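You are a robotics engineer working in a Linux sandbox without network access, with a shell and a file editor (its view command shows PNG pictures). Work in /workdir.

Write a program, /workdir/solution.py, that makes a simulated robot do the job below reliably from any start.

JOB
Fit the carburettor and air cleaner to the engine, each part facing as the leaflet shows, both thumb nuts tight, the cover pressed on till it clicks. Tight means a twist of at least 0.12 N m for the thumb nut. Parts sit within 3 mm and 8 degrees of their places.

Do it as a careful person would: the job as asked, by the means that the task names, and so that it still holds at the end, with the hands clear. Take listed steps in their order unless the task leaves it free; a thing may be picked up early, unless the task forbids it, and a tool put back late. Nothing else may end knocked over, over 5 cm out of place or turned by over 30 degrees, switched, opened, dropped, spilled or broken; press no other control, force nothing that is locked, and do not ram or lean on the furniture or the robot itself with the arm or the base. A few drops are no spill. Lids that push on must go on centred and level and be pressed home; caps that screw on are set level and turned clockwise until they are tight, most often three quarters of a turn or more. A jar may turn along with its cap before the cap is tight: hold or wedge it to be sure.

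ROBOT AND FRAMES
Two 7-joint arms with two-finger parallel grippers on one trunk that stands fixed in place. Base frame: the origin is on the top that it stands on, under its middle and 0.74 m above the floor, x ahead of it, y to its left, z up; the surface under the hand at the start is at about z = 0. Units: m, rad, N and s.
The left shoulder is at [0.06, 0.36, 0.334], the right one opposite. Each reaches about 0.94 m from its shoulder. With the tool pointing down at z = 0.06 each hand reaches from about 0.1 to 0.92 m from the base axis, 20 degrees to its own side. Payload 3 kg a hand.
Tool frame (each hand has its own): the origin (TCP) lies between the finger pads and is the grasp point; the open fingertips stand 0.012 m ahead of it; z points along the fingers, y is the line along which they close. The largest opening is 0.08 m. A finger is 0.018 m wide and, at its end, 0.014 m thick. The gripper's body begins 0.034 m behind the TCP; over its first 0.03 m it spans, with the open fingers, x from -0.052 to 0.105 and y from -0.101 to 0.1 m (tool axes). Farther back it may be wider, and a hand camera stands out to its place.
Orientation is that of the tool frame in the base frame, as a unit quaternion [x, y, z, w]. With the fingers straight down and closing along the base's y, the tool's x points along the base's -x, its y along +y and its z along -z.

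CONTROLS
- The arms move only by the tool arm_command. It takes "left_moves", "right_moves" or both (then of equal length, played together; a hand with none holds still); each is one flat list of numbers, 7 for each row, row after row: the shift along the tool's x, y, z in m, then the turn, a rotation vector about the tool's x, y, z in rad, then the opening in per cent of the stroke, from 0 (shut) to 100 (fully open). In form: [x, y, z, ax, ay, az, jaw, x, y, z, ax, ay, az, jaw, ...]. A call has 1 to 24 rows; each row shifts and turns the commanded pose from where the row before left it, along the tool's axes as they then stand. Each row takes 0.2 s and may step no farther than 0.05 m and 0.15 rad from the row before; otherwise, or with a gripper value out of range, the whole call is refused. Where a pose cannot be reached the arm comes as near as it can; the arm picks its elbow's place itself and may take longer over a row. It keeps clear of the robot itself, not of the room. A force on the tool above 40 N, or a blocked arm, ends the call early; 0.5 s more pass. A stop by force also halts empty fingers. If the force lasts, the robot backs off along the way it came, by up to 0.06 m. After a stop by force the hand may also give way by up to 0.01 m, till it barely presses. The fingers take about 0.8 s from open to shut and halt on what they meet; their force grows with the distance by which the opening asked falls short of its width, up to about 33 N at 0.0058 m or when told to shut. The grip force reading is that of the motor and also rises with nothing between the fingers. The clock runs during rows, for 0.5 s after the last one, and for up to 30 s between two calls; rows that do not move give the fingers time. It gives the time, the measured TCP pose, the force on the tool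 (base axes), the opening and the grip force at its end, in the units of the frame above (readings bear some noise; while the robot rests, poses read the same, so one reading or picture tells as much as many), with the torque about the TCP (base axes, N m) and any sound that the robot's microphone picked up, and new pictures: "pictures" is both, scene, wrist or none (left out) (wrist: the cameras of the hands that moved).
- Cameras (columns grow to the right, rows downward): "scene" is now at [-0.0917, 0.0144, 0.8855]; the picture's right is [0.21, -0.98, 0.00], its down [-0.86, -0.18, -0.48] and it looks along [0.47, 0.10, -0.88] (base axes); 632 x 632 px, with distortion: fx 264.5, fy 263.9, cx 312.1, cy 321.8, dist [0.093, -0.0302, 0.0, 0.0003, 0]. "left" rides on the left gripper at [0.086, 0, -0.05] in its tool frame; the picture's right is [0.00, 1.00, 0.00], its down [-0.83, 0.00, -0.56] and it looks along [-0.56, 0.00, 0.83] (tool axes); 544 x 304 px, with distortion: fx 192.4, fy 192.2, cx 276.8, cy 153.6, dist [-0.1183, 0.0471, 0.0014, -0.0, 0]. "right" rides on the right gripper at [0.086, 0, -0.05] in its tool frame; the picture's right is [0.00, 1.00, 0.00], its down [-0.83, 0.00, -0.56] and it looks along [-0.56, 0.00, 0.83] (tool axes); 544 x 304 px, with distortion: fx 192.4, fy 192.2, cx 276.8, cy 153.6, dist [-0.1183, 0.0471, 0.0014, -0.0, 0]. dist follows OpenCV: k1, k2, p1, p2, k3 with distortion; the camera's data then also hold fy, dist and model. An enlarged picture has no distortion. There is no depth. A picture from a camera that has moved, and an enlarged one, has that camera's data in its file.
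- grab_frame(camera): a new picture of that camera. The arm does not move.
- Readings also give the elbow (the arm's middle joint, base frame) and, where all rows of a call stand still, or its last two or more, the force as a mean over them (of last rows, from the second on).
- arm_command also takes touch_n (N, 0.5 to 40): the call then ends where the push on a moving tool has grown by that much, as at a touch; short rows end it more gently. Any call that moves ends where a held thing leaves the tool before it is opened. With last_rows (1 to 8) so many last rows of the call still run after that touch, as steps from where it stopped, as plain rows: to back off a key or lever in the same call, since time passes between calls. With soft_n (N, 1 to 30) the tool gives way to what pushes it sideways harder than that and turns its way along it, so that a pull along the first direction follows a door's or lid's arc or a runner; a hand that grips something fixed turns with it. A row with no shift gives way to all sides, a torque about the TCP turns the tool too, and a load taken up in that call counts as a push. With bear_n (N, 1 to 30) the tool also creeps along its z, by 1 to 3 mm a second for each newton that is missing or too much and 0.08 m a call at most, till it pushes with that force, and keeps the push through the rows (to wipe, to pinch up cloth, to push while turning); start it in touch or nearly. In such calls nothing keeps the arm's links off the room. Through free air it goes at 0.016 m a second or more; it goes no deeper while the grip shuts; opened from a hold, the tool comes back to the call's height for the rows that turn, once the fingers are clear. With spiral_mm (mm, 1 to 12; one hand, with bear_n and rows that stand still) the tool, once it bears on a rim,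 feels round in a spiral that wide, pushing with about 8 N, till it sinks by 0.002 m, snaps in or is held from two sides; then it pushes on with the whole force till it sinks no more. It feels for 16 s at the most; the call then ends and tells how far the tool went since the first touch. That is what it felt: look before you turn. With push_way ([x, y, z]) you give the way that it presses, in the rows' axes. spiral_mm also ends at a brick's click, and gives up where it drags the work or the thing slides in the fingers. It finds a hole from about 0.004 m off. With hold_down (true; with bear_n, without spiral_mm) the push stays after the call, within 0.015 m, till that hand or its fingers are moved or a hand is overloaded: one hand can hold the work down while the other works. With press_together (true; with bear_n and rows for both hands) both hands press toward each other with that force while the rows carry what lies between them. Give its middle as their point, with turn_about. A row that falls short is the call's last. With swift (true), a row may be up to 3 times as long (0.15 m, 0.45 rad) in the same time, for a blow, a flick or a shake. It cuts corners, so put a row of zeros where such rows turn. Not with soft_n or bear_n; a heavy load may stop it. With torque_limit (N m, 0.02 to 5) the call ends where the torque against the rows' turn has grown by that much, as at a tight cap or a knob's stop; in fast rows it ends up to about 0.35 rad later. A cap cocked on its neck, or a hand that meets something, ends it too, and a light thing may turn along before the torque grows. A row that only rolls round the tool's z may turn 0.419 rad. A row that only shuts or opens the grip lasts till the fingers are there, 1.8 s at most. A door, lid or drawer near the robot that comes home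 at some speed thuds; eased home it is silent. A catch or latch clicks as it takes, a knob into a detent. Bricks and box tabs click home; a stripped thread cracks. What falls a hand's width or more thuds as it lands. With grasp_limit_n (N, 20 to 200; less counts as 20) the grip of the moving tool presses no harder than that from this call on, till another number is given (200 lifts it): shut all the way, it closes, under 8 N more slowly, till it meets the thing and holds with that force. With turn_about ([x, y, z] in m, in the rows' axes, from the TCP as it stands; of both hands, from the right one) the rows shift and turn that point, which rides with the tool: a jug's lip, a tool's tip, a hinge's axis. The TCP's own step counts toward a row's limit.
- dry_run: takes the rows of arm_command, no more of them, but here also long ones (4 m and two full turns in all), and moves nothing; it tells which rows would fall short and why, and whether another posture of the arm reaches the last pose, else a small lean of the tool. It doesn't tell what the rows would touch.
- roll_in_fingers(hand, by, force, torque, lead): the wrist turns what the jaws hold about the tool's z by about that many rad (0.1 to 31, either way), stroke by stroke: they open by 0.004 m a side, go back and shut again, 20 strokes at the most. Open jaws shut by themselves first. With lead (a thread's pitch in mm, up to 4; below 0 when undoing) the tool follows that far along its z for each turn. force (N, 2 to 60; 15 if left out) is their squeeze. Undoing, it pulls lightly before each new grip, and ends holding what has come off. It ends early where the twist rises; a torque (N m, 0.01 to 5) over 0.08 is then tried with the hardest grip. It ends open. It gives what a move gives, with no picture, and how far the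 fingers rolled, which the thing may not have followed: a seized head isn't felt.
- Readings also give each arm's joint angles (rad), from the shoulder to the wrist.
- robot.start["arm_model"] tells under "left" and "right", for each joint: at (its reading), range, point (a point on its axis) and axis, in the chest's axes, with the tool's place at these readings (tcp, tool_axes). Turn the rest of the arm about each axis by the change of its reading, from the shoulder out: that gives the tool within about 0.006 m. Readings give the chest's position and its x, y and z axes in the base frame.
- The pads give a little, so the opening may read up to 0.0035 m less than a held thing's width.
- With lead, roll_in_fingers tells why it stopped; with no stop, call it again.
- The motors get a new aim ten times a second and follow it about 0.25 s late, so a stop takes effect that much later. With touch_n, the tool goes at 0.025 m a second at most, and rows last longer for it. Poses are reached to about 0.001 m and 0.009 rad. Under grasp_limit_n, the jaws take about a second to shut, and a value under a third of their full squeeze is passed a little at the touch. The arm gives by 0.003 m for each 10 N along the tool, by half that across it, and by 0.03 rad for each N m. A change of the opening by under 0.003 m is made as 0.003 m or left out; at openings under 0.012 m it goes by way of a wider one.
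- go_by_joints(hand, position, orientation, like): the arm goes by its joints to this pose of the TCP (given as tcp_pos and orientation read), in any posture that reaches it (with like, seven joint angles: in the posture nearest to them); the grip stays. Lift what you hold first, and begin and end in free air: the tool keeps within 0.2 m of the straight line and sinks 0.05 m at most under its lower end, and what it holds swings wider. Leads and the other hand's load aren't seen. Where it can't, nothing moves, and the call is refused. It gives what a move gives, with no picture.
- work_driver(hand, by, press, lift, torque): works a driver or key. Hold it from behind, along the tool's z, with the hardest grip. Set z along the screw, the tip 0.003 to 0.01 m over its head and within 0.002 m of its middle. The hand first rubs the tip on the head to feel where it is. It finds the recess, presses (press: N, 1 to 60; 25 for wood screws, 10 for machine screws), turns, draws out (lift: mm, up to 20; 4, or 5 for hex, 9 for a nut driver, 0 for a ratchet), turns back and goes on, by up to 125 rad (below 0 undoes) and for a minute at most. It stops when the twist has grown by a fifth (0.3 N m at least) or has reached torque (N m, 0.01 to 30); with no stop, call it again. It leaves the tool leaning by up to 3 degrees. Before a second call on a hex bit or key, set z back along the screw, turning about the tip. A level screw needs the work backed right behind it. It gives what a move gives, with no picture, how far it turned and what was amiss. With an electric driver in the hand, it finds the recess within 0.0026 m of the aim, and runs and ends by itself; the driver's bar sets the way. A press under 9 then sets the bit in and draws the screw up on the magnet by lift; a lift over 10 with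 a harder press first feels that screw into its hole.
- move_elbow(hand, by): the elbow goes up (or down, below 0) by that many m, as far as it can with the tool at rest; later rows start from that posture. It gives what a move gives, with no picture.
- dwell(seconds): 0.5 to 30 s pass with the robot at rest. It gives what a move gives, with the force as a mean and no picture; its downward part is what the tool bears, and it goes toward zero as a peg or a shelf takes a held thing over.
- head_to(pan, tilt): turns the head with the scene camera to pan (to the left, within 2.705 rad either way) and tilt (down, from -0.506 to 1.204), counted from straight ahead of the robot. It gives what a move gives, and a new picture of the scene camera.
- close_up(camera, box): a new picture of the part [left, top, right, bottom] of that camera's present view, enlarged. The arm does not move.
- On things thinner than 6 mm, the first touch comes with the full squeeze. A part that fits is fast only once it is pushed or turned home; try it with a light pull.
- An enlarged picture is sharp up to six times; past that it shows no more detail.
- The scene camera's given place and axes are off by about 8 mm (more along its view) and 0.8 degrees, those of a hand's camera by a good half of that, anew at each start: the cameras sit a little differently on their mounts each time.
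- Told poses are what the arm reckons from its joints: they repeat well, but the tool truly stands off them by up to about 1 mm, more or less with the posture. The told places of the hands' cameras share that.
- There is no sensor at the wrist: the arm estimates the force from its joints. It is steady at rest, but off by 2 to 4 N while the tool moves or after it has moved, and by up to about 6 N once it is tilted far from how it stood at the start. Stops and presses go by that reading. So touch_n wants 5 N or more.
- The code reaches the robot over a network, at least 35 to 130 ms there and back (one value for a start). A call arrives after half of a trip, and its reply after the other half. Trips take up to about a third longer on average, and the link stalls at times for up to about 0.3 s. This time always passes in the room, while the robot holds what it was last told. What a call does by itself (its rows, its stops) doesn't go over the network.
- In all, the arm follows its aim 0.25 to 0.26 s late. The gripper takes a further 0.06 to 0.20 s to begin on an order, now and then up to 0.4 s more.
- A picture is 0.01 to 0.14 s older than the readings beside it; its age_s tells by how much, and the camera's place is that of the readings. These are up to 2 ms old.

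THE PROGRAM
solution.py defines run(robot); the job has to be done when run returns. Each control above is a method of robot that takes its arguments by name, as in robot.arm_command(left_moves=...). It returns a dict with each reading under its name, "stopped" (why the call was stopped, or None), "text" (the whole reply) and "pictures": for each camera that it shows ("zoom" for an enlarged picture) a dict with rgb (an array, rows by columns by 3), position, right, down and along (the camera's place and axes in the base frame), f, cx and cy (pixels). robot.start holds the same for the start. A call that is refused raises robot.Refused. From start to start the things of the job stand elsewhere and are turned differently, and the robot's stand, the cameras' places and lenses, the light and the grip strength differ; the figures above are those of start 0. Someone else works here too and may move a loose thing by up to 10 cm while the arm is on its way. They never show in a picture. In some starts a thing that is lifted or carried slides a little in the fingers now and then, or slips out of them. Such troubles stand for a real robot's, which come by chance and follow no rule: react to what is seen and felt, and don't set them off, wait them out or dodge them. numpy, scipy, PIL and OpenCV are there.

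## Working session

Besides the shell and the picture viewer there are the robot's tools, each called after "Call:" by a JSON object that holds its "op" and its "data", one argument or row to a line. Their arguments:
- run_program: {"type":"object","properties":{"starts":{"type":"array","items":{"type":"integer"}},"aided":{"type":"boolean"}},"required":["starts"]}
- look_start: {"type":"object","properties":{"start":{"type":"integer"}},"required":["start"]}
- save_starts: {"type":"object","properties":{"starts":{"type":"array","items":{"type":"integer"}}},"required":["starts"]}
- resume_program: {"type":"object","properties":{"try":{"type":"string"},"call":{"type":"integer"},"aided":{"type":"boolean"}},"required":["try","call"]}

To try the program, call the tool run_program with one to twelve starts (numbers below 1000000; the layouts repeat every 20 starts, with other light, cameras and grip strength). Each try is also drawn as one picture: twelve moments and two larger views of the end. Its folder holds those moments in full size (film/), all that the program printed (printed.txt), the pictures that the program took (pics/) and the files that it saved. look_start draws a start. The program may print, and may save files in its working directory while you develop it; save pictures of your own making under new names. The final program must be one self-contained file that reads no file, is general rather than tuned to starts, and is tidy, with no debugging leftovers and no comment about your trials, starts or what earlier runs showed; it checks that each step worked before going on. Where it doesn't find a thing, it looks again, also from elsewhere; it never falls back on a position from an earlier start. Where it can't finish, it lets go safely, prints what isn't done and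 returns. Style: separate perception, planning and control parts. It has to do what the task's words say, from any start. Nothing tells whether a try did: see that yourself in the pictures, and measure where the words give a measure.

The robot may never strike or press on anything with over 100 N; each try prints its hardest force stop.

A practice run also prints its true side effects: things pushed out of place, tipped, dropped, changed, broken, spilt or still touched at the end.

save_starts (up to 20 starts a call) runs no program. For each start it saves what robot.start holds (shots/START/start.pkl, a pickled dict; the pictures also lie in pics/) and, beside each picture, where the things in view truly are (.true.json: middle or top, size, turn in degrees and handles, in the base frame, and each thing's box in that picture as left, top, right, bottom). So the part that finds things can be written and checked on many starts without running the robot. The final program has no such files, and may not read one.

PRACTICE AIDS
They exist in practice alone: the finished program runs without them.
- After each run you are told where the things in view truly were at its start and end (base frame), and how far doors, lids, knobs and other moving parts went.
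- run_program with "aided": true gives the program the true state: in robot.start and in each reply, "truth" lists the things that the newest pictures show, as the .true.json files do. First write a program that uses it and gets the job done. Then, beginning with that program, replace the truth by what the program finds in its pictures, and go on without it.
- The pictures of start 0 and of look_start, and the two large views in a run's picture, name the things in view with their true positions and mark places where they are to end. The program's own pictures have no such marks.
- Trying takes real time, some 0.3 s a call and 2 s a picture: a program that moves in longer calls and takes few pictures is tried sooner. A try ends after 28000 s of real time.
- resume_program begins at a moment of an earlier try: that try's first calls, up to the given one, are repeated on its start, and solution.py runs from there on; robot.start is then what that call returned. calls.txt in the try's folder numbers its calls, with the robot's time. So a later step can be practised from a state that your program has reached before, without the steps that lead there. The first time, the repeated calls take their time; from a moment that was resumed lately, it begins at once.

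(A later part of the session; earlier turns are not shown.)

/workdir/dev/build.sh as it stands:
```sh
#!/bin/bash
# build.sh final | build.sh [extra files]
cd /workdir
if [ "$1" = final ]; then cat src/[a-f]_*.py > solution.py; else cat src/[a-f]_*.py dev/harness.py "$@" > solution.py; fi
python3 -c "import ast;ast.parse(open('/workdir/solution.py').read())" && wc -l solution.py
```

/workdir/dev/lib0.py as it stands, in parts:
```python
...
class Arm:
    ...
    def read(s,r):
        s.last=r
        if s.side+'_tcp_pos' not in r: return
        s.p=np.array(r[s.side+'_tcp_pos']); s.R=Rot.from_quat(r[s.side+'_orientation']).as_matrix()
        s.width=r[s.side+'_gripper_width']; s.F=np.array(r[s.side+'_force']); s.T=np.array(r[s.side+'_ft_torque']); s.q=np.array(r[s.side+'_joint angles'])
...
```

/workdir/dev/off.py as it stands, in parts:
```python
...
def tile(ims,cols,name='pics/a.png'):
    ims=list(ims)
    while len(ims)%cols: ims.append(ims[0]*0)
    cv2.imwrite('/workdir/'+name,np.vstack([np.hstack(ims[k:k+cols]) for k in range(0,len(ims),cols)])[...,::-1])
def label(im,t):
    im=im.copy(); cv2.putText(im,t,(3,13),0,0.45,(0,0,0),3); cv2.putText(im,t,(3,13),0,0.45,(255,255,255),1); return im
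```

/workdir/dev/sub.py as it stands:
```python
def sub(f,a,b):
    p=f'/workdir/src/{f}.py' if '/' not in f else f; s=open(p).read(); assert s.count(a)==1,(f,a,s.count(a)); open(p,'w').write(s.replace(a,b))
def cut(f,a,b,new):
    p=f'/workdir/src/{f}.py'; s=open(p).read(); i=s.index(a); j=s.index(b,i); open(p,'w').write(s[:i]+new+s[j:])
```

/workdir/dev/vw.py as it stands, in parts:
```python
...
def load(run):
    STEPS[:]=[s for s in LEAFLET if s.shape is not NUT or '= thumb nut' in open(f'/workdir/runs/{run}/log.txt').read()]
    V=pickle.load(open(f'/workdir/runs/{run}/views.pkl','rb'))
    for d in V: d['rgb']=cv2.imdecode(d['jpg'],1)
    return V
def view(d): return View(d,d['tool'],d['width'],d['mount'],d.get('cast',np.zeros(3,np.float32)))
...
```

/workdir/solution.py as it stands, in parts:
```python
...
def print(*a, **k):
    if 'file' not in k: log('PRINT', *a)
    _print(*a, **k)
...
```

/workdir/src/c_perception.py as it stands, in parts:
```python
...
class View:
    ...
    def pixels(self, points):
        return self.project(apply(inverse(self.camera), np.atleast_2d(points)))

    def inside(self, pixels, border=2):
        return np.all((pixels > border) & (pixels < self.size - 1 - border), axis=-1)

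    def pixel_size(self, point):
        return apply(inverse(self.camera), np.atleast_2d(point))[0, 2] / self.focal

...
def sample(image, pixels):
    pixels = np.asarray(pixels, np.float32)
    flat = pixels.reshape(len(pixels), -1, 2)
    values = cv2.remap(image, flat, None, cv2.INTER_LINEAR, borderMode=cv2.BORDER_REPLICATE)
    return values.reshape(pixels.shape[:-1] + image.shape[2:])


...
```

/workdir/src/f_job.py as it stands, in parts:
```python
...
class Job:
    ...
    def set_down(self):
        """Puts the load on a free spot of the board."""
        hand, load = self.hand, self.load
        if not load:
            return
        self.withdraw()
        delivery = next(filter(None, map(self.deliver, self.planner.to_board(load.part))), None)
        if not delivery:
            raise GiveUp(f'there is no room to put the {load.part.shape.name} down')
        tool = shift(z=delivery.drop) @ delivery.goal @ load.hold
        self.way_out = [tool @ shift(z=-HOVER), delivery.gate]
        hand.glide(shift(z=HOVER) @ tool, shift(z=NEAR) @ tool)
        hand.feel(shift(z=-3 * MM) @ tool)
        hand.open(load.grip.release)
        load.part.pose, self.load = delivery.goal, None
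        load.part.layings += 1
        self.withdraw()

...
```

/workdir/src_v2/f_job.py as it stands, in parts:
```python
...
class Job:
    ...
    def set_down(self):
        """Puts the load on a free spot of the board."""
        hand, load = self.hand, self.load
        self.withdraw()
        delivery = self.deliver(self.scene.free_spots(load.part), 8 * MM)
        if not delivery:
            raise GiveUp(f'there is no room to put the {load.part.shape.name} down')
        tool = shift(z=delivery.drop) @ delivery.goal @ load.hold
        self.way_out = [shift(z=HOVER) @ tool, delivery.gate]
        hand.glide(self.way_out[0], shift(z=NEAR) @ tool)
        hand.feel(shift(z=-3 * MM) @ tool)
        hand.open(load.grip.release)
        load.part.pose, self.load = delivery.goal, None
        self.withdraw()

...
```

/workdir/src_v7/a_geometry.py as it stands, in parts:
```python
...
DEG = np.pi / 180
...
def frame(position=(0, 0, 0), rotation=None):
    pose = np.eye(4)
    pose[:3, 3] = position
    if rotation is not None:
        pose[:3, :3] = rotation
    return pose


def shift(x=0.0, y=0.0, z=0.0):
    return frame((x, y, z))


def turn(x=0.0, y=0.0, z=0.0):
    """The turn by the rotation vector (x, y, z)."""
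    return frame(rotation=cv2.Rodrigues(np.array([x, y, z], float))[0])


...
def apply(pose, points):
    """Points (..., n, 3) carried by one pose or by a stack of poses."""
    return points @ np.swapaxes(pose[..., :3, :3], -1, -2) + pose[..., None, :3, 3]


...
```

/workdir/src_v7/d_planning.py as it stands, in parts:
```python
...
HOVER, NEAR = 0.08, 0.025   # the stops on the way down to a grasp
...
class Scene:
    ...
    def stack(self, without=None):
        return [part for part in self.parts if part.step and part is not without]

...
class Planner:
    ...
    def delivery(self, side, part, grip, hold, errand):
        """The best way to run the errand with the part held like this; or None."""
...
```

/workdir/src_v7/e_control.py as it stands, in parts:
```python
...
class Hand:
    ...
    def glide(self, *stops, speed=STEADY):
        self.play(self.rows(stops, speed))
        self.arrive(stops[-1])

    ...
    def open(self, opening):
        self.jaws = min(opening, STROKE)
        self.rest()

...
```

```bash
cd /workdir && for a in "028_start140 376 400" "027_start120 441 465" "028_start134 72 111" "027_start123 80 120"; do set -- $a; echo "== $1"; awk -v a=$2 -v b=$3 '($1+0>=a && $1+0<=b)' runs/$1/log.txt | grep -v ' v[0-9]' | sed 's/  */ /g; s/\[ /[/g' | cut -c1-170; done
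```

```text
== 028_start140
 377.8 #280 r arm 12 {'touch_n': 11.0} p [414. -46.1 50.8] F [-1.4 -0.7 0.9] w 28.1 g 0 q [0.6 0.4 0.1 2.5 0.2 0.2 -1.1] 
 378.8 #282 r arm 1 p [414.6 -46.2 46.1] F [-1.5 -0.7 1.4] w 28.1 g 0 q [0.6 0.4 0.1 2.5 0.2 0.2 -1.1] 
 380.4 #283 r arm 5 {'touch_n': 7.0} p [414.3 -43. 26.1] F [-0.3 -0.2 1.2] w 28.1 g 0 q [0.6 0.4 0.1 2.5 0.2 0.2 -1.1] 
 381.6 #284 r arm 2 {'grasp_limit_n': 200} p [414.3 -43. 26.2] F [-0.4 0. 1.3] w 14.9 g 36 q [0.6 0.4 0.1 2.5 0.2 0.2 -1.1] 
 382.4 #285 r arm 1 p [414.1 -43.5 38. ] F [0.8 -0.5 1. ] w 14.9 g 36 q [0.6 0.4 0.1 2.5 0.2 0.2 -1.1] 
 384.4 #286 r arm 7 p [413.8 -53.6 301.2] F [0.4 -2. -0.1] w 14.9 g 36 q [0.6 -0.2 0.1 2.4 0.2 0.9 -1. ] 
 387.2 #287 r go_ 0 p [481.4 -63.8 243.9] F [-0.7 -0.2 0. ] w 14.9 g 36 q [0.6 0.6 -0. 1.4 0. 2. -0. ] 
 390.1 #289 r arm 11 p [415.9 -110.1 55.4] F [-1.1 0.6 0.2] w 14.9 g 36 q [0.7 0.7 -0. 1.8 0. 1.5 -0. ] 
 392.3 #290 r arm 6 {'touch_n': 7.0} p [415.6 -109.6 28.7] F [-1.3 -0.4 2. ] w 14.9 g 36 q [0.6 0.8 -0. 1.8 0. 1.5 -0. ] stopped in row 6 (right hand): the force on the t
 393.7 #291 r arm 2 p [415.6 -109.6 28.6] F [-0.7 -0.1 0.9] w 24.1 g 0 q [0.6 0.8 -0. 1.8 0. 1.5 -0. ] 
 395.3 #292 r arm 5 p [469.1 -72.4 76.5] F [-2.2 -1.2 -0.7] w 24.1 g 0 q [0.6 0.8 -0. 1.5 0. 1.7 -0. ] 
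 396.9 #293 r arm 5 p [480.9 -63.8 244.2] F [-1. 0.9 0.1] w 24.1 g 0 q [0.6 0.6 -0. 1.4 0. 2. -0. ] 
 399.5 #294 r go_ 0 p [388.6 -129.3 273.7] F [0. 0.2 0.1] w 24.1 g 0 q [0.6 -0.3 0.1 2.5 0. 1. -0. ] 
 399.5 PRINT thumb nut: the thumb nut had to be laid out afresh
 399.5 PLAN thumb nut right angle 0 relpitch 0 tilt 0 cost 0.69 [0.6 -0.3 0. 2.5 0. 1. -1. ]
== 027_start120
 442.4 #307 r arm 12 {'touch_n': 11.0} p [415.4 -46.3 50. ] F [0.2 -0.9 -0.1] w 28.1 g 0 q [0.6 0.4 0.1 2.5 0.2 0.2 -1.1] 
 443.4 #309 r arm 1 p [415.3 -45.9 44.7] F [0.7 -1.8 -0.1] w 28.1 g 0 q [0.6 0.4 0.1 2.5 0.2 0.2 -1.1] 
 444.8 #310 r arm 4 {'touch_n': 7.0} p [415.2 -42.6 26. ] F [0. -1.1 -0.5] w 28.1 g 0 q [0.6 0.4 0.1 2.5 0.2 0.2 -1.1] 
 446.2 #311 r arm 2 {'grasp_limit_n': 200} p [415.2 -42.5 26. ] F [0.1 -1.1 -0.5] w 15.1 g 34 q [0.6 0.4 0.1 2.5 0.2 0.2 -1.1] 
 447.0 #312 r arm 1 p [415.6 -43. 37.7] F [0.6 0.4 0.5] w 15.1 g 34 q [0.6 0.4 0.1 2.5 0.2 0.2 -1.1] 
 449.0 #313 r arm 7 p [413.9 -53.6 299.9] F [0.7 -0.2 -0.1] w 15.1 g 33 q [0.6 -0.2 0.1 2.4 0.2 0.9 -1. ] 
 451.7 #314 r go_ 0 p [480.7 -64. 247.8] F [1.2 -1.2 -0.4] w 15.1 g 34 q [0.7 0.6 -0.1 1.4 0. 2. -0. ] 
 454.8 #316 r arm 12 p [414.5 -109.7 54.6] F [1.2 -2.6 -0.1] w 15.1 g 34 q [0.6 0.7 -0. 1.8 0. 1.5 -0. ] 
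 457.0 #317 r arm 6 {'touch_n': 7.0} p [414.4 -110. 28.5] F [2.9 -2. 0. ] w 15.1 g 34 q [0.6 0.8 -0. 1.8 0. 1.5 -0. ] stopped in row 6 (right hand): the force on the tool
 458.2 #318 r arm 2 p [414.4 -110. 28.4] F [2.9 -2. -0.6] w 24.1 g 0 q [0.6 0.8 -0. 1.8 0. 1.5 -0. ] 
 459.8 #319 r arm 5 p [467.6 -72.5 75.5] F [1.6 -2.9 -2.3] w 24.1 g 0 q [0.6 0.8 -0. 1.5 0. 1.7 -0. ] 
 461.4 #320 r arm 5 p [480. -63.9 248.5] F [0.5 -3.7 -1.9] w 24.1 g 0 q [0.6 0.6 -0. 1.4 0. 2. -0. ] 
 464.0 #321 r go_ 0 p [391.2 -126.6 266.4] F [0.9 -0.5 -0.2] w 24.1 g 0 q [0.6 -0.3 0.1 2.5 0. 1. -0. ] 
 464.0 PRINT thumb nut: the thumb nut had to be laid out afresh
 464.0 PLAN thumb nut right angle 0 relpitch 12 tilt 8 cost 1.28 [0.8 -0.4 -0.2 2.6 -0.1 0.8 0.1]
== 028_start134
 72.7 #70 l arm 2 p [374.7 50.3 110.1] F [-1. 1. -0.2] w 46.2 g 0 q [0.8 0.1 0. 2.6 -0. 0.4 -0.8] 
 74.5 #71 l arm 6 p [374.5 51. 213.4] F [-1.3 -1.3 -0.1] w 46.2 g 0 q [0.7 -0.1 0. 2.6 -0. 0.7 -0.8] 
 75.2 #72 l arm 1 p [374.4 50.3 242.6] F [-1.2 3.3 -0.7] w 46.2 g 0 q [0.7 -0.2 0. 2.5 0. 0.8 -0.8] 
 75.2 ===== insulator block cpu 5.9 real 98
 75.2 PLAN insulator block left angle 90 relpitch 60 tilt 40 cost 3.38 [-0.2 -0.2 -0.1 2.3 0. 1.7 -0.1]
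 78.7 #74 l go_ 0 p [377.8 448.2 299.5] F [-2.5 0.4 0.6] w 46.2 g 0 q [-0.2 -0.2 -0.1 2.3 0. 1.7 -0.1] 
 80.8 #76 l arm 7 p [266.8 417. 88.1] F [-0.8 1.4 2.1] w 78.2 g 0 q [-0.2 0. -0.1 2.8 0. 1. -0.1] 
 83.8 #78 l arm 11 {'touch_n': 11.0} p [233.3 405.8 46.6] F [1.8 2. 0.8] w 78.2 g 0 q [-0.2 0.1 -0.1 2.9 0.1 0.8 -0.1] 
 85.1 #80 l arm 2 p [229.5 404.9 41.2] F [-0.6 2.9 0.2] w 78.2 g 0 q [-0.2 0.2 -0.1 2.9 0.1 0.8 -0.2] 
 86.5 #81 l arm 4 {'touch_n': 7.0} p [217.9 400.7 26.3] F [-0.4 2.9 -1.2] w 78.2 g 0 q [-0.2 0.2 -0.1 2.9 0.1 0.7 -0.2] 
 88.3 #82 l arm 2 {'grasp_limit_n': 200} p [217.7 400.7 26.1] F [-0.6 2.9 -1.3] w 60.5 g 36 q [-0.2 0.2 -0.1 2.9 0.1 0.7 -0.2] 
 89.1 #83 l arm 1 p [217.3 400.8 38. ] F [0.7 0.8 -0.2] w 60.5 g 36 q [-0.2 0.1 -0.1 3. 0.1 0.7 -0.2] 
 91.5 #84 l arm 9 p [378.2 447.5 300.2] F [0.1 1.7 -1. ] w 60.5 g 36 q [-0.2 -0.2 -0.1 2.3 0. 1.7 -0.1] 
 93.8 #85 l go_ 0 p [414.3 311. 248.5] F [0.1 1.1 -0.3] w 60.5 g 36 q [0.2 0.2 -0.1 2.1 0.1 1.9 0.1] 
 97.4 #87 l arm 11 p [344.7 309.8 59.4] F [0.6 2.1 0.4] w 60.5 g 36 q [0.2 0.5 -0.1 2.3 0.1 1.4 0. ] 
 99.5 #88 l arm 6 {'touch_n': 7.0} p [344.6 309.8 32.2] F [-1.5 0.8 1.6] w 60.5 g 36 q [0.2 0.6 -0. 2.3 0.1 1.3 0. ] stopped in row 6 (left hand): the force on the tool c
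 100.7 #89 l arm 2 p [344.1 309.9 32.5] F [0.2 0.5 3.8] w 70.7 g 0 q [0.2 0.6 -0. 2.3 0.1 1.3 0. ] 
 102.3 #90 l arm 5 p [413.3 309.5 74.9] F [0.2 -0.3 -0.5] w 70.7 g 0 q [0.2 0.6 -0.1 2.1 0.1 1.5 0. ] 
 103.9 #91 l arm 5 p [414.8 309.1 247.1] F [-1.4 1.3 -0.6] w 70.7 g 0 q [0.1 0.2 -0.1 2.1 0.1 1.9 0.1] 
 106.5 #92 l go_ 0 p [308.1 315.6 271.2] F [-0.3 0.3 -0.6] w 70.7 g 0 q [0. -0.9 0.2 3. 0.1 1.2 -0.1] 
 106.5 PRINT insulator block: the insulator block had to be laid out afresh
 106.5 PLAN insulator block left angle 27 relpitch 12 tilt 12 cost 1.36 [0.3 -0.6 -0. 2.7 -0.2 1.2 -0.7]
 108.8 #94 l go_ 0 p [382. 285.2 300.1] F [-1.7 1.1 -0.8] w 70.7 g 0 q [0.3 -0.6 -0. 2.7 -0.2 1.2 -0.7] 
 110.5 #96 l arm 5 p [344.8 294. 104.8] F [0.3 2.3 -1.8] w 53.7 g 0 q [0.2 -0.1 0. 3. -0.3 0.5 -0.5] 
== 027_start123
 80.5 #76 r arm 13 {'touch_n': 11.0} p [374.5 50.7 110.4] F [1. -1.5 0.1] w 36.5 g 19 q [0.9 0.3 0. 2.3 -0. 0.5 -0.6] 
 81.7 #77 r arm 2 p [374.6 50.7 110.4] F [1.2 -1.7 -0.1] w 46.4 g 0 q [0.9 0.3 0. 2.3 -0. 0.5 -0.6] 
 83.5 #78 r arm 6 p [375.2 50.2 212.4] F [0.9 1.2 -0.6] w 46.4 g 0 q [0.9 0.1 0. 2.3 -0. 0.7 -0.7] 
 84.3 #79 r arm 1 p [375.1 50.6 243.3] F [1.1 -0.4 -0.5] w 46.4 g 0 q [0.9 0. 0. 2.3 -0. 0.8 -0.7] 
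 84.3 ===== insulator block cpu 7.8 real 127
 84.3 PLAN insulator block left angle 0 relpitch 45 tilt 35 cost 2.28 [1. -0.3 -0.7 2.4 0. 1.6 0.4]
 89.5 #81 r go_ 0 p [299.6 -660. 380.4] F [2.3 0.3 1.3] w 46.4 g 0 q [-0.9 -0.5 0. 2.5 0. 1.2 -0. ] 
 93.4 #82 l go_ 0 p [361.7 227.6 299.6] F [-0.8 0.4 -0.2] w 80.0 g 0 q [1. -0.3 -0.6 2.4 0. 1.6 0.4] 
 95.5 #84 l arm 7 p [245.4 279. 87.1] F [0. 2. 1.2] w 54.1 g 0 q [1. -0.1 -0.7 2.9 0.1 0.9 0.2] 
 98.6 #86 l arm 12 {'touch_n': 11.0} p [213.6 278.9 42.2] F [-0.8 1.2 0.8] w 54.1 g 0 q [1. 0.1 -0.6 3. 0.5 0.7 -0.1] 
 99.6 #88 l arm 1 p [211.1 279.6 38.4] F [-0.6 1.8 0.6] w 54.1 g 0 q [1. 0.2 -0.6 3. 0.5 0.7 -0.1] 
 101.2 #89 l arm 5 {'touch_n': 7.0} p [198.3 279.9 22. ] F [0.3 1.1 1.2] w 54.1 g 0 q [1.1 0.2 -0.5 3. 0.7 0.7 -0.2] 
 102.4 #90 l arm 2 {'grasp_limit_n': 200} p [198.4 279.9 22. ] F [0.1 1.1 1.4] w 36.8 g 31 q [1.1 0.2 -0.5 3. 0.7 0.7 -0.2] 
 103.2 #91 l arm 1 p [198.5 279. 34. ] F [-1. 1.5 0. ] w 36.8 g 33 q [1.1 0.2 -0.6 3. 0.6 0.7 -0.1] 
 105.6 #92 l arm 9 p [361.7 228.7 300.9] F [-2.1 0.2 0.3] w 36.8 g 32 q [1. -0.3 -0.6 2.4 0. 1.6 0.4] 
 107.9 #93 l go_ 0 p [489.4 270.2 244.6] F [-0.6 2.1 0. ] w 36.8 g 32 q [0.1 0.3 0. 1.9 0.1 1.7 0.1] 
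 110.8 #95 l arm 11 p [420. 270. 51.1] F [-1. 1.6 -0.6] w 36.8 g 32 q [0.1 0.5 0.1 2.2 0.1 1.2 0.1] 
 112.8 #96 l arm 6 {'touch_n': 7.0} p [419.8 270.1 26.3] F [0. 1.7 1.3] w 36.8 g 32 q [0.1 0.5 0.1 2.2 0.1 1.2 0.1] stopped in row 6 (left hand): the force on the tool ch
 114.0 #97 l arm 2 p [419.7 270.1 26.2] F [-0.3 1.6 0.6] w 45.8 g 0 q [0.1 0.5 0.1 2.2 0.1 1.2 0.1] 
 115.4 #98 l arm 4 p [475.4 270.4 83. ] F [-1.4 2. -0.5] w 45.8 g 0 q [0.1 0.5 0. 2. 0.1 1.4 0.1] 
 117.0 #99 l arm 5 p [489.2 270.8 245.3] F [-0.9 1.5 -0.3] w 45.8 g 0 q [0.1 0.3 0. 1.9 0.1 1.7 0.1] 
 119.1 #100 l go_ 0 p [387.9 277.3 263. ] F [0.8 0.2 -0.6] w 45.8 g 0 q [0.1 -0.5 0.1 2.7 0.1 1. -0.1] 
 119.1 PRINT insulator block: the insulator block had to be laid out afresh
 119.1 PLAN insulator block left angle 0 relpitch 0 tilt 0 cost 0.69 [0.2 -0.5 0. 2.7 0. 1. 0.2]
```

```bash
cd /workdir && python3 - <<'E'
exec(open('/workdir/dev/sub.py').read())
sub('f_job','''        self.way_out = [tool @ shift(z=-HOVER), delivery.gate]
        hand.glide(shift(z=HOVER) @ tool, shift(z=NEAR) @ tool)
''','''        self.way_out = [shift(z=HOVER) @ tool, delivery.gate]
        hand.glide(self.way_out[0], shift(z=NEAR) @ tool)
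''')
E
for a in "028_start138 495 545" "028_start135 535 600" ; do set -- $a; echo "== $1"; awk -v a=$2 -v b=$3 '($1+0>=a && $1+0<=b)' runs/$1/log.txt | grep -v 'settle\|refine' | sed 's/  */ /g; s/\[ /[/g' | cut -c1-330; done
```

```text
== 028_start138
 495.3 #354 r arm 6 p [425. 37.3 233. ] F [0.3 -1.7 1.2] w 6.4 g 26 q [0.8 0.1 0.1 2.2 0. 0.8 -0.5] 
 495.3 v123 sight_load match pre-filter sleeve sup 0.85 col 0.81 [376.2 49.9 213. ] tilt 0.2 yaw -45.7 ERR [0.2 0.9 -0. ] true tilt 1 yaw -133.0
 496.3 #356 r arm 1 p [425. 37.5 229. ] F [0.8 -1.5 0.1] w 6.4 g 26 q [0.8 0.1 0.1 2.2 -0. 0.8 -0.5] 
 497.9 #357 r arm 5 {'touch_n': 11.0} p [424.5 37.8 218.4] F [-0.2 -0.6 1.7] w 6.4 g 26 q [0.8 0.1 0.1 2.2 -0. 0.8 -0.5] 
 499.4 #358 r arm 4 {'touch_n': 11.0} p [424.9 37.3 202.1] F [1.4 -0.5 0.8] w 6.4 g 26 q [0.8 0.1 0.1 2.2 -0. 0.7 -0.5] 
 500.6 #359 r arm 2 p [424.8 37.4 201.9] F [0.5 -0.5 1.4] w 14.4 g 0 q [0.8 0.2 0.1 2.2 -0. 0.8 -0.5] 
 501.8 #360 r arm 3 p [424.2 36.9 259.2] F [0.4 -1.1 1.2] w 14.4 g 0 q [0.8 0.1 0.1 2.2 -0. 0.9 -0.5] 
 502.6 #361 r arm 1 p [424. 37.7 289. ] F [0.3 -1.1 0.9] w 14.4 g 0 q [0.8 0. 0.1 2.2 -0. 1. -0.5] 
 502.6 ===== filter cover cpu 19.6 real 1725
 502.6 PLAN filter cover right angle 0 relpitch 32 tilt 26 cost 2.56 [1.5 -0.8 -1.1 2.4 -0.6 1.7 0.3]
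 505.7 #363 r go_ 0 p [385.6 -307.2 300.1] F [1.5 -1.7 1.7] w 14.4 g 0 q [1.4 -0.8 -1.1 2.4 -0.5 1.7 0.3] 
 507.4 #365 r arm 5 p [274.6 -325.2 138. ] F [1.2 -1.5 1.6] w 51.5 g 0 q [1.3 -0.8 -1.3 2.9 -0.8 1.3 0.4] 
 507.4 v125 pick track filter cover sup 0.97 col 0.99 [241.6 -340.3 35.8] tilt 6.8 yaw -3.2 ERR [-0.4 -0.3 0.8] true tilt 7 yaw -19.0
 511.0 #367 r arm 12 {'touch_n': 11.0} p [252.2 -337. 89.8] F [1.2 -1.4 1. ] w 51.5 g 0 q [1.2 -0.5 -1.3 3. -0.8 1. 0.3] 
 511.0 v126 pick track filter cover sup 0.97 col 0.90 [241.8 -340.1 35.4] tilt 6.9 yaw -3.7 ERR [-0.2 -0.1 0.4] true tilt 7 yaw -19.0
 512.3 #369 r arm 2 p [250.2 -337.2 84.5] F [2.1 -1.8 0.9] w 51.5 g 0 q [1.2 -0.4 -1.3 3. -0.8 0.9 0.3] 
 513.3 #370 r arm 5 {'touch_n': 7.0} p [248.6 -338.3 80.9] F [1.7 -1.9 1.9] w 51.5 g 0 q [1.2 -0.4 -1.3 3. -0.8 0.9 0.2] right hand out of reach, approached as far as the arm can: row 2 (row 2: the arm would meet the robot's body; short by 0.004 m and 0.0 rad)
 513.3 PRINT filter cover: the arm fell short
 514.7 #371 r arm 4 p [275.6 -324.8 138.3] F [0.6 -1.2 1. ] w 51.5 g 0 q [1.1 -0.6 -1.1 2.9 -0.7 1.1 0.3] 
 516.3 #372 r arm 5 p [386.1 -306.8 299.9] F [1. -1.4 1. ] w 51.5 g 0 q [1.3 -0.6 -1. 2.5 -0.4 1.6 0.1] 
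 516.3 PLAN filter cover left angle 0 relpitch 32 tilt 25 cost 3.26 [1.4 0.4 -0.4 1.7 0.7 0.9 1.7]
 521.0 #373 r go_ 0 p [299.6 -660.5 379.6] F [1.6 -0.8 0.8] w 51.5 g 0 q [-0.9 -0.5 0. 2.5 0. 1.2 -0. ] 
 525.6 #374 l go_ 0 p [331.3 -290.5 299.7] F [1.5 0.8 0.2] w 65.9 g 0 q [1.4 0.4 -0.3 1.7 0.6 0.9 1.7] 
 528.4 #376 l arm 5 p [257. -309.2 138.9] F [0.3 -0.7 -1.3] w 50.9 g 0 q [0.9 0.6 0.4 1.9 0.2 0.4 2. ] 
 528.4 v127 pick track filter cover sup 1.00 col 0.99 [241.4 -340.7 36.3] tilt 6.4 yaw -1.9 ERR [-0.6 -0.7 1.3] true tilt 7 yaw -19.0
 531.4 #378 l arm 11 {'touch_n': 11.0} p [246.1 -330.5 88.9] F [1.8 0. -0.2] w 50.9 g 0 q [0.9 0.8 0.4 1.8 0.1 0.4 2.1] 
 531.4 v128 pick track filter cover sup 0.98 col 0.86 [241.9 -340.8 36. ] tilt 6.6 yaw -1.9 ERR [-0.1 -0.8 1. ] true tilt 7 yaw -19.0
 532.7 #380 l arm 2 p [245. -332.1 84.5] F [1.8 0.3 0.8] w 50.9 g 0 q [0.9 0.8 0.4 1.8 0.1 0.3 2.1] 
 534.1 #381 l arm 4 {'touch_n': 7.0} p [240.6 -340.5 66.8] F [1.8 0.4 -0.2] w 50.9 g 0 q [1. 0.8 0.4 1.7 0.2 0.3 2. ] 
 535.3 #382 l arm 2 {'grasp_limit_n': 200} p [240.5 -340.4 66.8] F [1.2 0.5 0.2] w 35.2 g 31 q [1. 0.8 0.4 1.7 0.2 0.3 2. ] 
 536.4 #383 l arm 1 p [240.6 -340.2 78. ] F [2.1 0.2 -2.5] w 35.2 g 31 q [0.9 0.8 0.4 1.7 0.1 0.3 2.1] 
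 537.3 #384 l arm 7 p [240.9 -339.3 79.7] F [1.8 0.5 -2.8] w 35.2 g 31 q [0.9 0.8 0.4 1.7 0.1 0.3 2.1] left hand out of reach, approached as far as the arm can: row 1 (row 1: the arm would meet the other arm; short by 0.033 m and 0.0 rad)
 537.3 PRINT filter cover: the arm fell short
 538.3 #385 l arm 2 p [240.8 -339.3 79.6] F [1.9 0.4 -2.6] w 35.2 g 32 q [0.9 0.8 0.4 1.7 0.1 0.3 2.1] 
 539.1 #386 l arm 1 p [255.5 -337.7 82.5] F [0.1 -1.2 -1.1] w 35.2 g 30 q [0.9 0.8 0.4 1.7 0.2 0.4 2. ] 
 541.5 #387 l arm 8 p [347. -290. 303.3] F [0.9 1. -0.7] w 35.2 g 31 q [0.8 0.4 0.3 1.7 0.3 0.8 1.9] 
== 028_start135
 535.6 #399 r arm 7 p [331.8 -113.6 300.5] F [-0.9 -1.6 -1.4] w 6.5 g 24 q [0.7 -0.5 0.1 2.7 0. 1. -1.4] 
 537.7 #400 r go_ 0 p [438.7 93.3 282.1] F [-0.4 -2.7 -1. ] w 6.5 g 24 q [0.8 0.2 0.1 2. -0. 1. -0.4] 
 537.7 v139 sight_load match pre-filter sleeve sup 0.77 col 0.81 [390.1 107.5 262.5] tilt 0.1 yaw -43.4 ERR [-0.9 1.5 -0.5] true tilt 0 yaw -136.0
 537.7 v139 sight_load match pre-filter sleeve sup 0.77 col 0.81 [390.1 107.5 262.5] tilt 0.1 yaw -43.4 ERR [-0.9 1.5 -0.5] true tilt 0 yaw -136.0
 537.7 v140 sight_engine match engine sup 0.72 col 0.81 [375.1 50.1 98. ] tilt 0.0 yaw -91.7 ERR [0.1 0.1 0. ] true tilt 0 yaw -90.0
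 539.9 #404 r arm 6 p [423.4 36.1 232.8] F [-1.1 -1. 1. ] w 6.5 g 23 q [0.8 0.1 0.1 2.2 -0. 0.8 -0.5] 
 539.9 v141 sight_load match pre-filter sleeve sup 0.80 col 0.81 [374.9 49.4 213.5] tilt 0.4 yaw -45.1 ERR [-1.1 0.4 -0.5] true tilt 0 yaw -135.0
 539.9 v141 sight_load match pre-filter sleeve sup 0.80 col 0.81 [374.9 49.4 213.5] tilt 0.4 yaw -45.1 ERR [-1.1 0.4 -0.5] true tilt 0 yaw -135.0
 540.8 #406 r arm 1 p [423.7 37. 229.4] F [-0.3 -1.4 1.5] w 6.5 g 24 q [0.8 0.1 0.1 2.2 -0. 0.8 -0.5] 
 542.4 #407 r arm 5 {'touch_n': 11.0} p [423.6 37.1 218. ] F [0.2 -1.9 1.2] w 6.5 g 24 q [0.8 0.1 0.1 2.2 -0. 0.8 -0.5] 
 543.8 #408 r arm 4 {'touch_n': 11.0} p [423.9 37. 201.8] F [-0.6 -2. 0.8] w 6.5 g 24 q [0.8 0.2 0.1 2.2 -0. 0.8 -0.5] 
 544.9 #409 r arm 2 p [423.9 37. 201.6] F [-0.6 -2.1 1.1] w 14.4 g 0 q [0.8 0.2 0.1 2.2 -0. 0.8 -0.5] 
 546.1 #410 r arm 3 p [423.4 36. 259.1] F [-0.6 -2.3 -2. ] w 14.4 g 0 q [0.8 0.1 0.1 2.2 0. 0.9 -0.5] 
 546.9 #411 r arm 1 p [423.7 36.9 289.5] F [-0.4 -1.7 -0.7] w 14.4 g 0 q [0.8 0. 0.1 2.2 0. 1. -0.5] 
 548.2 #413 r go_ 0 p [324.6 105.4 260.3] F [-2.2 -2.6 1.3] w 14.4 g 0 q [0.9 0. 0.2 2.2 -0. 0.9 -0.5] 
 549.6 #414 r arm 2 p [325.8 104.7 260.3] F [-3.6 -1.3 0.3] w 0.0 g 29 q [0.9 0. 0.2 2.2 -0. 0.9 -0.5] 
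 550.8 #415 r arm 3 p [325. 50.1 259.9] F [0.2 1.1 0.1] w 0.0 g 28 q [0.8 -0.1 0.2 2.4 0. 0.9 -0.6] 
 554.2 #416 r arm 16 {'touch_n': 11.0} p [324.9 51.3 201.4] F [0.7 0.4 0.8] w 0.0 g 29 q [0.8 0. 0.2 2.4 -0. 0.7 -0.6] stopped in row 15 (right hand): the force on the tool changed by as much as was asked; the commanded pose now lies on the row's line, as far along as the tool got
 555.4 #417 r arm 3 p [324.8 50. 259.7] F [-0.3 -3.4 -2. ] w 0.0 g 29 q [0.8 -0.1 0.2 2.4 0. 0.9 -0.6] 
 555.4 ===== filter cover cpu 24.6 real 1912
 555.4 PLAN filter cover right angle 0 relpitch 32 tilt 27 cost 2.55 [1.4 -0.8 -1.1 2.4 -0.6 1.7 0.2]
 558.5 #418 r go_ 0 p [389. -344.1 299.8] F [-1. 0. 2.1] w 0.0 g 28 q [1.4 -0.8 -1.1 2.4 -0.6 1.7 0.2] 
 560.3 #420 r arm 6 p [272.6 -349.8 136.6] F [-0.6 0. 0.3] w 51.3 g 0 q [1.2 -0.9 -1.3 2.9 -0.9 1.4 0.3] 
 560.3 v143 pick track filter cover sup 1.00 col 1.00 [238.3 -365.7 34.4] tilt 5.7 yaw -1.4 ERR [0.3 0.3 0.4] true tilt 6 yaw 91.0
 563.9 #422 r arm 12 {'touch_n': 11.0} p [250.2 -361.6 87.7] F [-0.5 0.4 3.1] w 51.3 g 0 q [1.1 -0.5 -1.3 3. -0.8 1. 0.2] 
 563.9 v144 pick track filter cover sup 0.93 col 0.97 [238.1 -365.5 34.2] tilt 5.7 yaw -0.8 ERR [0.1 0.5 0.2] true tilt 6 yaw 91.0
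 565.1 #424 r arm 2 p [248.5 -362.6 82.3] F [-1.6 -0.4 2.1] w 51.3 g 0 q [1.1 -0.4 -1.3 3. -0.8 0.9 0.1] 
 566.0 #425 r arm 4 {'touch_n': 7.0} p [247.6 -362.6 80.5] F [-2.2 0.5 3. ] w 51.3 g 0 q [1.1 -0.4 -1.3 3. -0.8 0.9 0.1] right hand out of reach, approached as far as the arm can: row 2 (row 2: the arm would meet the robot's body; short by 0.005 m and 0.0 rad)
 566.0 PRINT filter cover: the arm fell short
 567.4 #426 r arm 4 p [272.3 -350.4 136.7] F [-2.9 -1.7 -2.9] w 51.3 g 0 q [1. -0.6 -1.1 3. -0.7 1.2 0.2] 
 569.1 #427 r arm 6 p [388.1 -343.3 301.1] F [-2.2 -0.1 -0.9] w 51.3 g 0 q [1.2 -0.6 -0.9 2.5 -0.5 1.6 0. ] 
 569.1 PLAN filter cover right angle 0 relpitch 32 tilt 27 cost 3.56 [1.4 -0.9 -1.1 2.4 -0.6 1.7 0.2]
 570.6 #428 r go_ 0 p [389.9 -346.4 300.3] F [-1.8 -0.7 2.2] w 51.3 g 0 q [1.4 -0.8 -1.1 2.4 -0.6 1.7 0.2] 
 572.5 #430 r arm 6 p [272.5 -351. 136.3] F [-0.9 -1.6 -0.2] w 51.3 g 0 q [1.2 -0.9 -1.3 2.9 -0.9 1.4 0.3] 
 572.5 v145 pick track filter cover sup 1.00 col 1.00 [238.1 -365.6 34.4] tilt 5.7 yaw -0.3 ERR [0.1 0.4 0.4] true tilt 6 yaw 91.0
 575.9 #432 r arm 11 {'touch_n': 11.0} p [249.8 -361.9 87.3] F [-0.8 -1.1 1. ] w 51.3 g 0 q [1.1 -0.4 -1.2 3. -0.8 0.9 0.1] 
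 575.9 v146 pick track filter cover sup 0.93 col 0.96 [238.1 -365.3 34. ] tilt 5.9 yaw -0.6 ERR [0.1 0.7 -0. ] true tilt 6 yaw 91.0
 577.1 #434 r arm 2 p [247.8 -363.1 83.1] F [-0.4 -1.4 1.1] w 51.3 g 0 q [1.1 -0.4 -1.3 3. -0.8 0.9 0.1] 
 578.1 #435 r arm 5 {'touch_n': 7.0} p [246.8 -363.1 80.8] F [-1.4 -1.1 0.4] w 51.3 g 0 q [1.1 -0.4 -1.3 3. -0.8 0.9 0.1] right hand out of reach, approached as far as the arm can: row 2 (row 2: the arm would meet the robot's body; short by 0.004 m and 0.0 rad)
 578.1 PRINT filter cover: the arm fell short
 579.4 #436 r arm 4 p [272. -351.4 136.6] F [-2.2 -1.3 -1.5] w 51.3 g 0 q [1. -0.6 -1.1 3. -0.7 1.2 0.1] 
 581.2 #437 r arm 6 p [388.9 -346.1 301. ] F [-1.2 -1.5 -1.4] w 51.3 g 0 q [1.1 -0.6 -0.9 2.5 -0.5 1.6 0. ] 
 581.2 PLAN filter cover right angle 0 relpitch 32 tilt 29 cost 2.42 [-1.3 -0.8 1.1 2.4 0.5 1.7 -0.6]
 586.5 #438 r go_ 0 p [389.7 -380.6 299.7] F [-3.5 -0.7 0.1] w 51.3 g 0 q [-1.4 -0.8 1.1 2.4 0.5 1.7 -0.7] 
 588.1 #440 r arm 5 p [278. -374.1 134.5] F [0. -1.1 1.2] w 51.3 g 0 q [-1.2 -0.8 1.4 2.9 0.8 1.3 -0.8] 
 588.1 v147 pick track filter cover sup 1.00 col 1.00 [238.2 -366.2 34.6] tilt 5.6 yaw -0.8 ERR [0.2 -0.2 0.6] true tilt 6 yaw 91.0
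 591.0 #442 r arm 11 {'touch_n': 11.0} p [251.6 -371.1 87.4] F [-0.6 1.3 1. ] w 51.3 g 0 q [-1.3 -0.7 1.6 2.9 0.9 1.1 -0.8] 
 591.0 v148 pick track filter cover sup 0.98 col 1.00 [238. -366.3 34.5] tilt 5.7 yaw -0.3 ERR [-0. -0.3 0.5] true tilt 6 yaw 91.0
 592.2 #444 r arm 2 p [249.2 -370.1 83.2] F [-0.4 0.8 2.2] w 51.3 g 0 q [-1.3 -0.7 1.6 3. 0.9 1.1 -0.8] 
 593.7 #445 r arm 5 {'touch_n': 7.0} p [240.1 -368.9 65.6] F [0. -1.3 1.4] w 51.3 g 0 q [-1.4 -0.7 1.7 3. 1. 1.1 -0.8] 
 595.1 #446 r arm 2 {'grasp_limit_n': 200} p [239.9 -369. 65.4] F [-0.1 -1.2 1.5] w 34.2 g 37 q [-1.4 -0.7 1.7 3. 1. 1.1 -0.8] 
 595.9 #447 r arm 1 p [239.5 -368.8 77.5] F [-1.1 -0.7 -2.2] w 34.2 g 37 q [-1.3 -0.7 1.6 3. 1. 1.1 -0.8] 
 597.8 #448 r arm 7 p [389.2 -381.8 301.1] F [-3.4 -0.2 -1.9] w 34.2 g 37 q [-1.4 -0.8 1.1 2.4 0.5 1.7 -0.7] 
```

```bash
cd /workdir && cat > dev/t31.py <<'E'
exec(open('/workdir/dev/vw.py').read().split("if __name__")[0])
ims=[]
for n in range(121,141):
    run=('027' if n<129 else '028')+f'_start{n}'
    V=pickle.load(open(f'/workdir/runs/{run}/views.pkl','rb'))
    best=None
    for d in V[:40]:
        t=[t for t in d['truth'] or [] if 'leaflet' in t['name']]
        if not t: continue
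        d['rgb']=cv2.imdecode(d['jpg'],1); v=view(d); t=t[0]
        P=frame(t['centre'])@turn(z=(t['yaw']+90)*DEG)
        u,w=np.meshgrid(np.linspace(.21,-.21,400),np.linspace(.16,-.16,300))
        pts=apply(P,np.stack([w*np.sin(36*DEG)-0.003,u,w*np.cos(36*DEG)],-1))
        px=v.pixels(pts); ins=v.inside(px); sc=ins.mean()**2/v.pixel_size(np.array(t['centre']))
        if best is None or sc>best[0]: best=(sc,sample(v.rgb,px)*ins[...,None].astype(np.uint8))
    ims.append(label(best[1],str(n%20)))
tile(ims,5)
E
python3 dev/t31.py
```

```text
(no output)
```

View /workdir/pics/a.png

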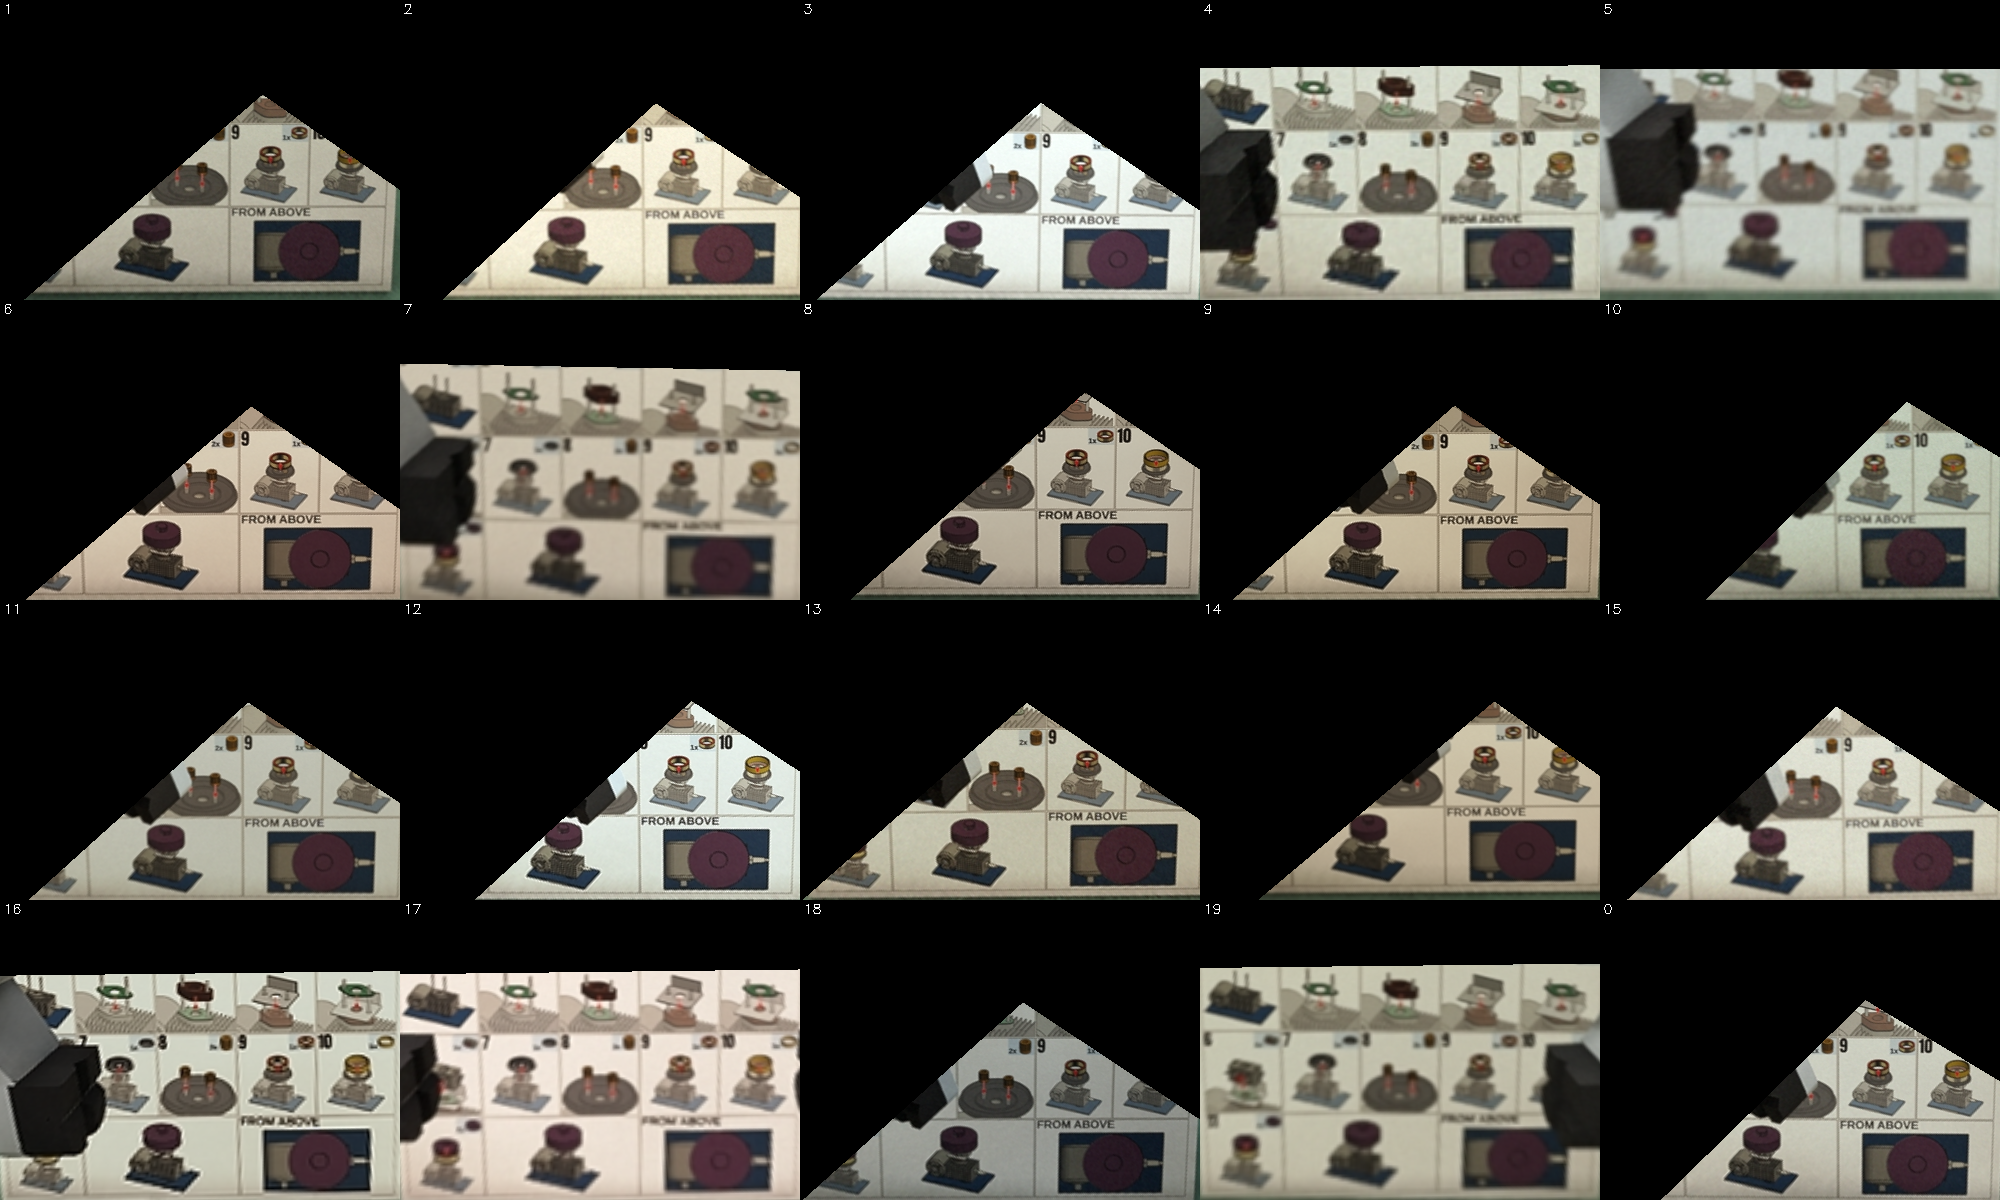

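```bash
cd /workdir && dev/build.sh final && awk 'length>116{print FILENAME":"FNR": "length}' src/*.py; python3 - <<'E'
import ast,collections,re
s=open('/workdir/solution.py').read(); t=ast.parse(s)
words=collections.Counter(re.findall(r'[A-Za-z_]\w*',re.sub(r'""".*?"""|#.*?\n','\n',s,flags=re.S)))
names=set()
for n in ast.walk(t):
    if isinstance(n,(ast.FunctionDef,ast.ClassDef)): names.add(n.name)
    elif isinstance(n,ast.Name) and isinstance(n.ctx,ast.Store): names.add(n.id)
    elif isinstance(n,ast.Attribute) and isinstance(n.ctx,ast.Store): names.add(n.attr)
    elif isinstance(n,ast.alias): names.add(n.asname or n.name)
print('used once:',sorted(n for n in names if words[n]<2))
for f in ast.walk(t):
    if isinstance(f,ast.FunctionDef):
        st={n.id for n in ast.walk(f) if isinstance(n,ast.Name) and isinstance(n.ctx,ast.Store)}|{a.arg for a in f.args.args}
        ld={n.id for n in ast.walk(f) if isinstance(n,ast.Name) and isinstance(n.ctx,ast.Load)}
        u=st-ld-{'_','self'}
        if u: print(f.name,u)
attrs={n.attr for n in ast.walk(t) if isinstance(n,ast.Attribute) and isinstance(n.ctx,ast.Store)}-{n.attr for n in ast.walk(t) if isinstance(n,ast.Attribute) and isinstance(n.ctx,ast.Load)}
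print('stored only',attrs)
print('no docstring:',[f.name for f in ast.walk(t) if isinstance(f,(ast.FunctionDef,ast.ClassDef)) and not ast.get_docstring(f)])
E
```

```text
1852 solution.py
src/b_catalogue.py:179: 120
src/c_perception.py:317: 117
src/d_planning.py:312: 117
src/e_control.py:138: 118
src/e_control.py:139: 119
src/f_job.py:223: 117
src/f_job.py:335: 120
src/f_job.py:478: 118
used once: ['__post_init__']
least_clearance {'low'}
stored only set()
no docstring: ['frame', 'shift', 'inverse', 'between', 'is_near', 'tilt', 'heading', 'levelled', 'block', 'circle', 'lozenge', 'lozenge_solid', 'plate', 'holes', 'ring_of_points', 'finger_boxes', 'hand_points', 'tone_of', 'sample', 'Sighting', 'better', 'colour_agreement', 'Part', 'Planner', 'Job', 'run', 'opening', 'release', '__post_init__', 'seat', '__init__', 'camera', 'pixels', 'inside', 'pixel_size', 'merit', 'sure', 'errors', '__init__', 'body', 'middle', '__init__', 'stack', 'loose', 'move_engine', 'bodies', 'assembly', '__init__', 'to_engine', '__init__', 'arrive', 'glide', 'can_follow', 'open', 'rest', 'shut', 'roll_rows', 'roll', '__init__', 'run', 'fit', 'go', 'park', 'look_at', 'survey', 'find_engine', 'attempt', 'has_caught', 'pick', 'is_gripping', 'insert', 'tighten', 'goals']
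```

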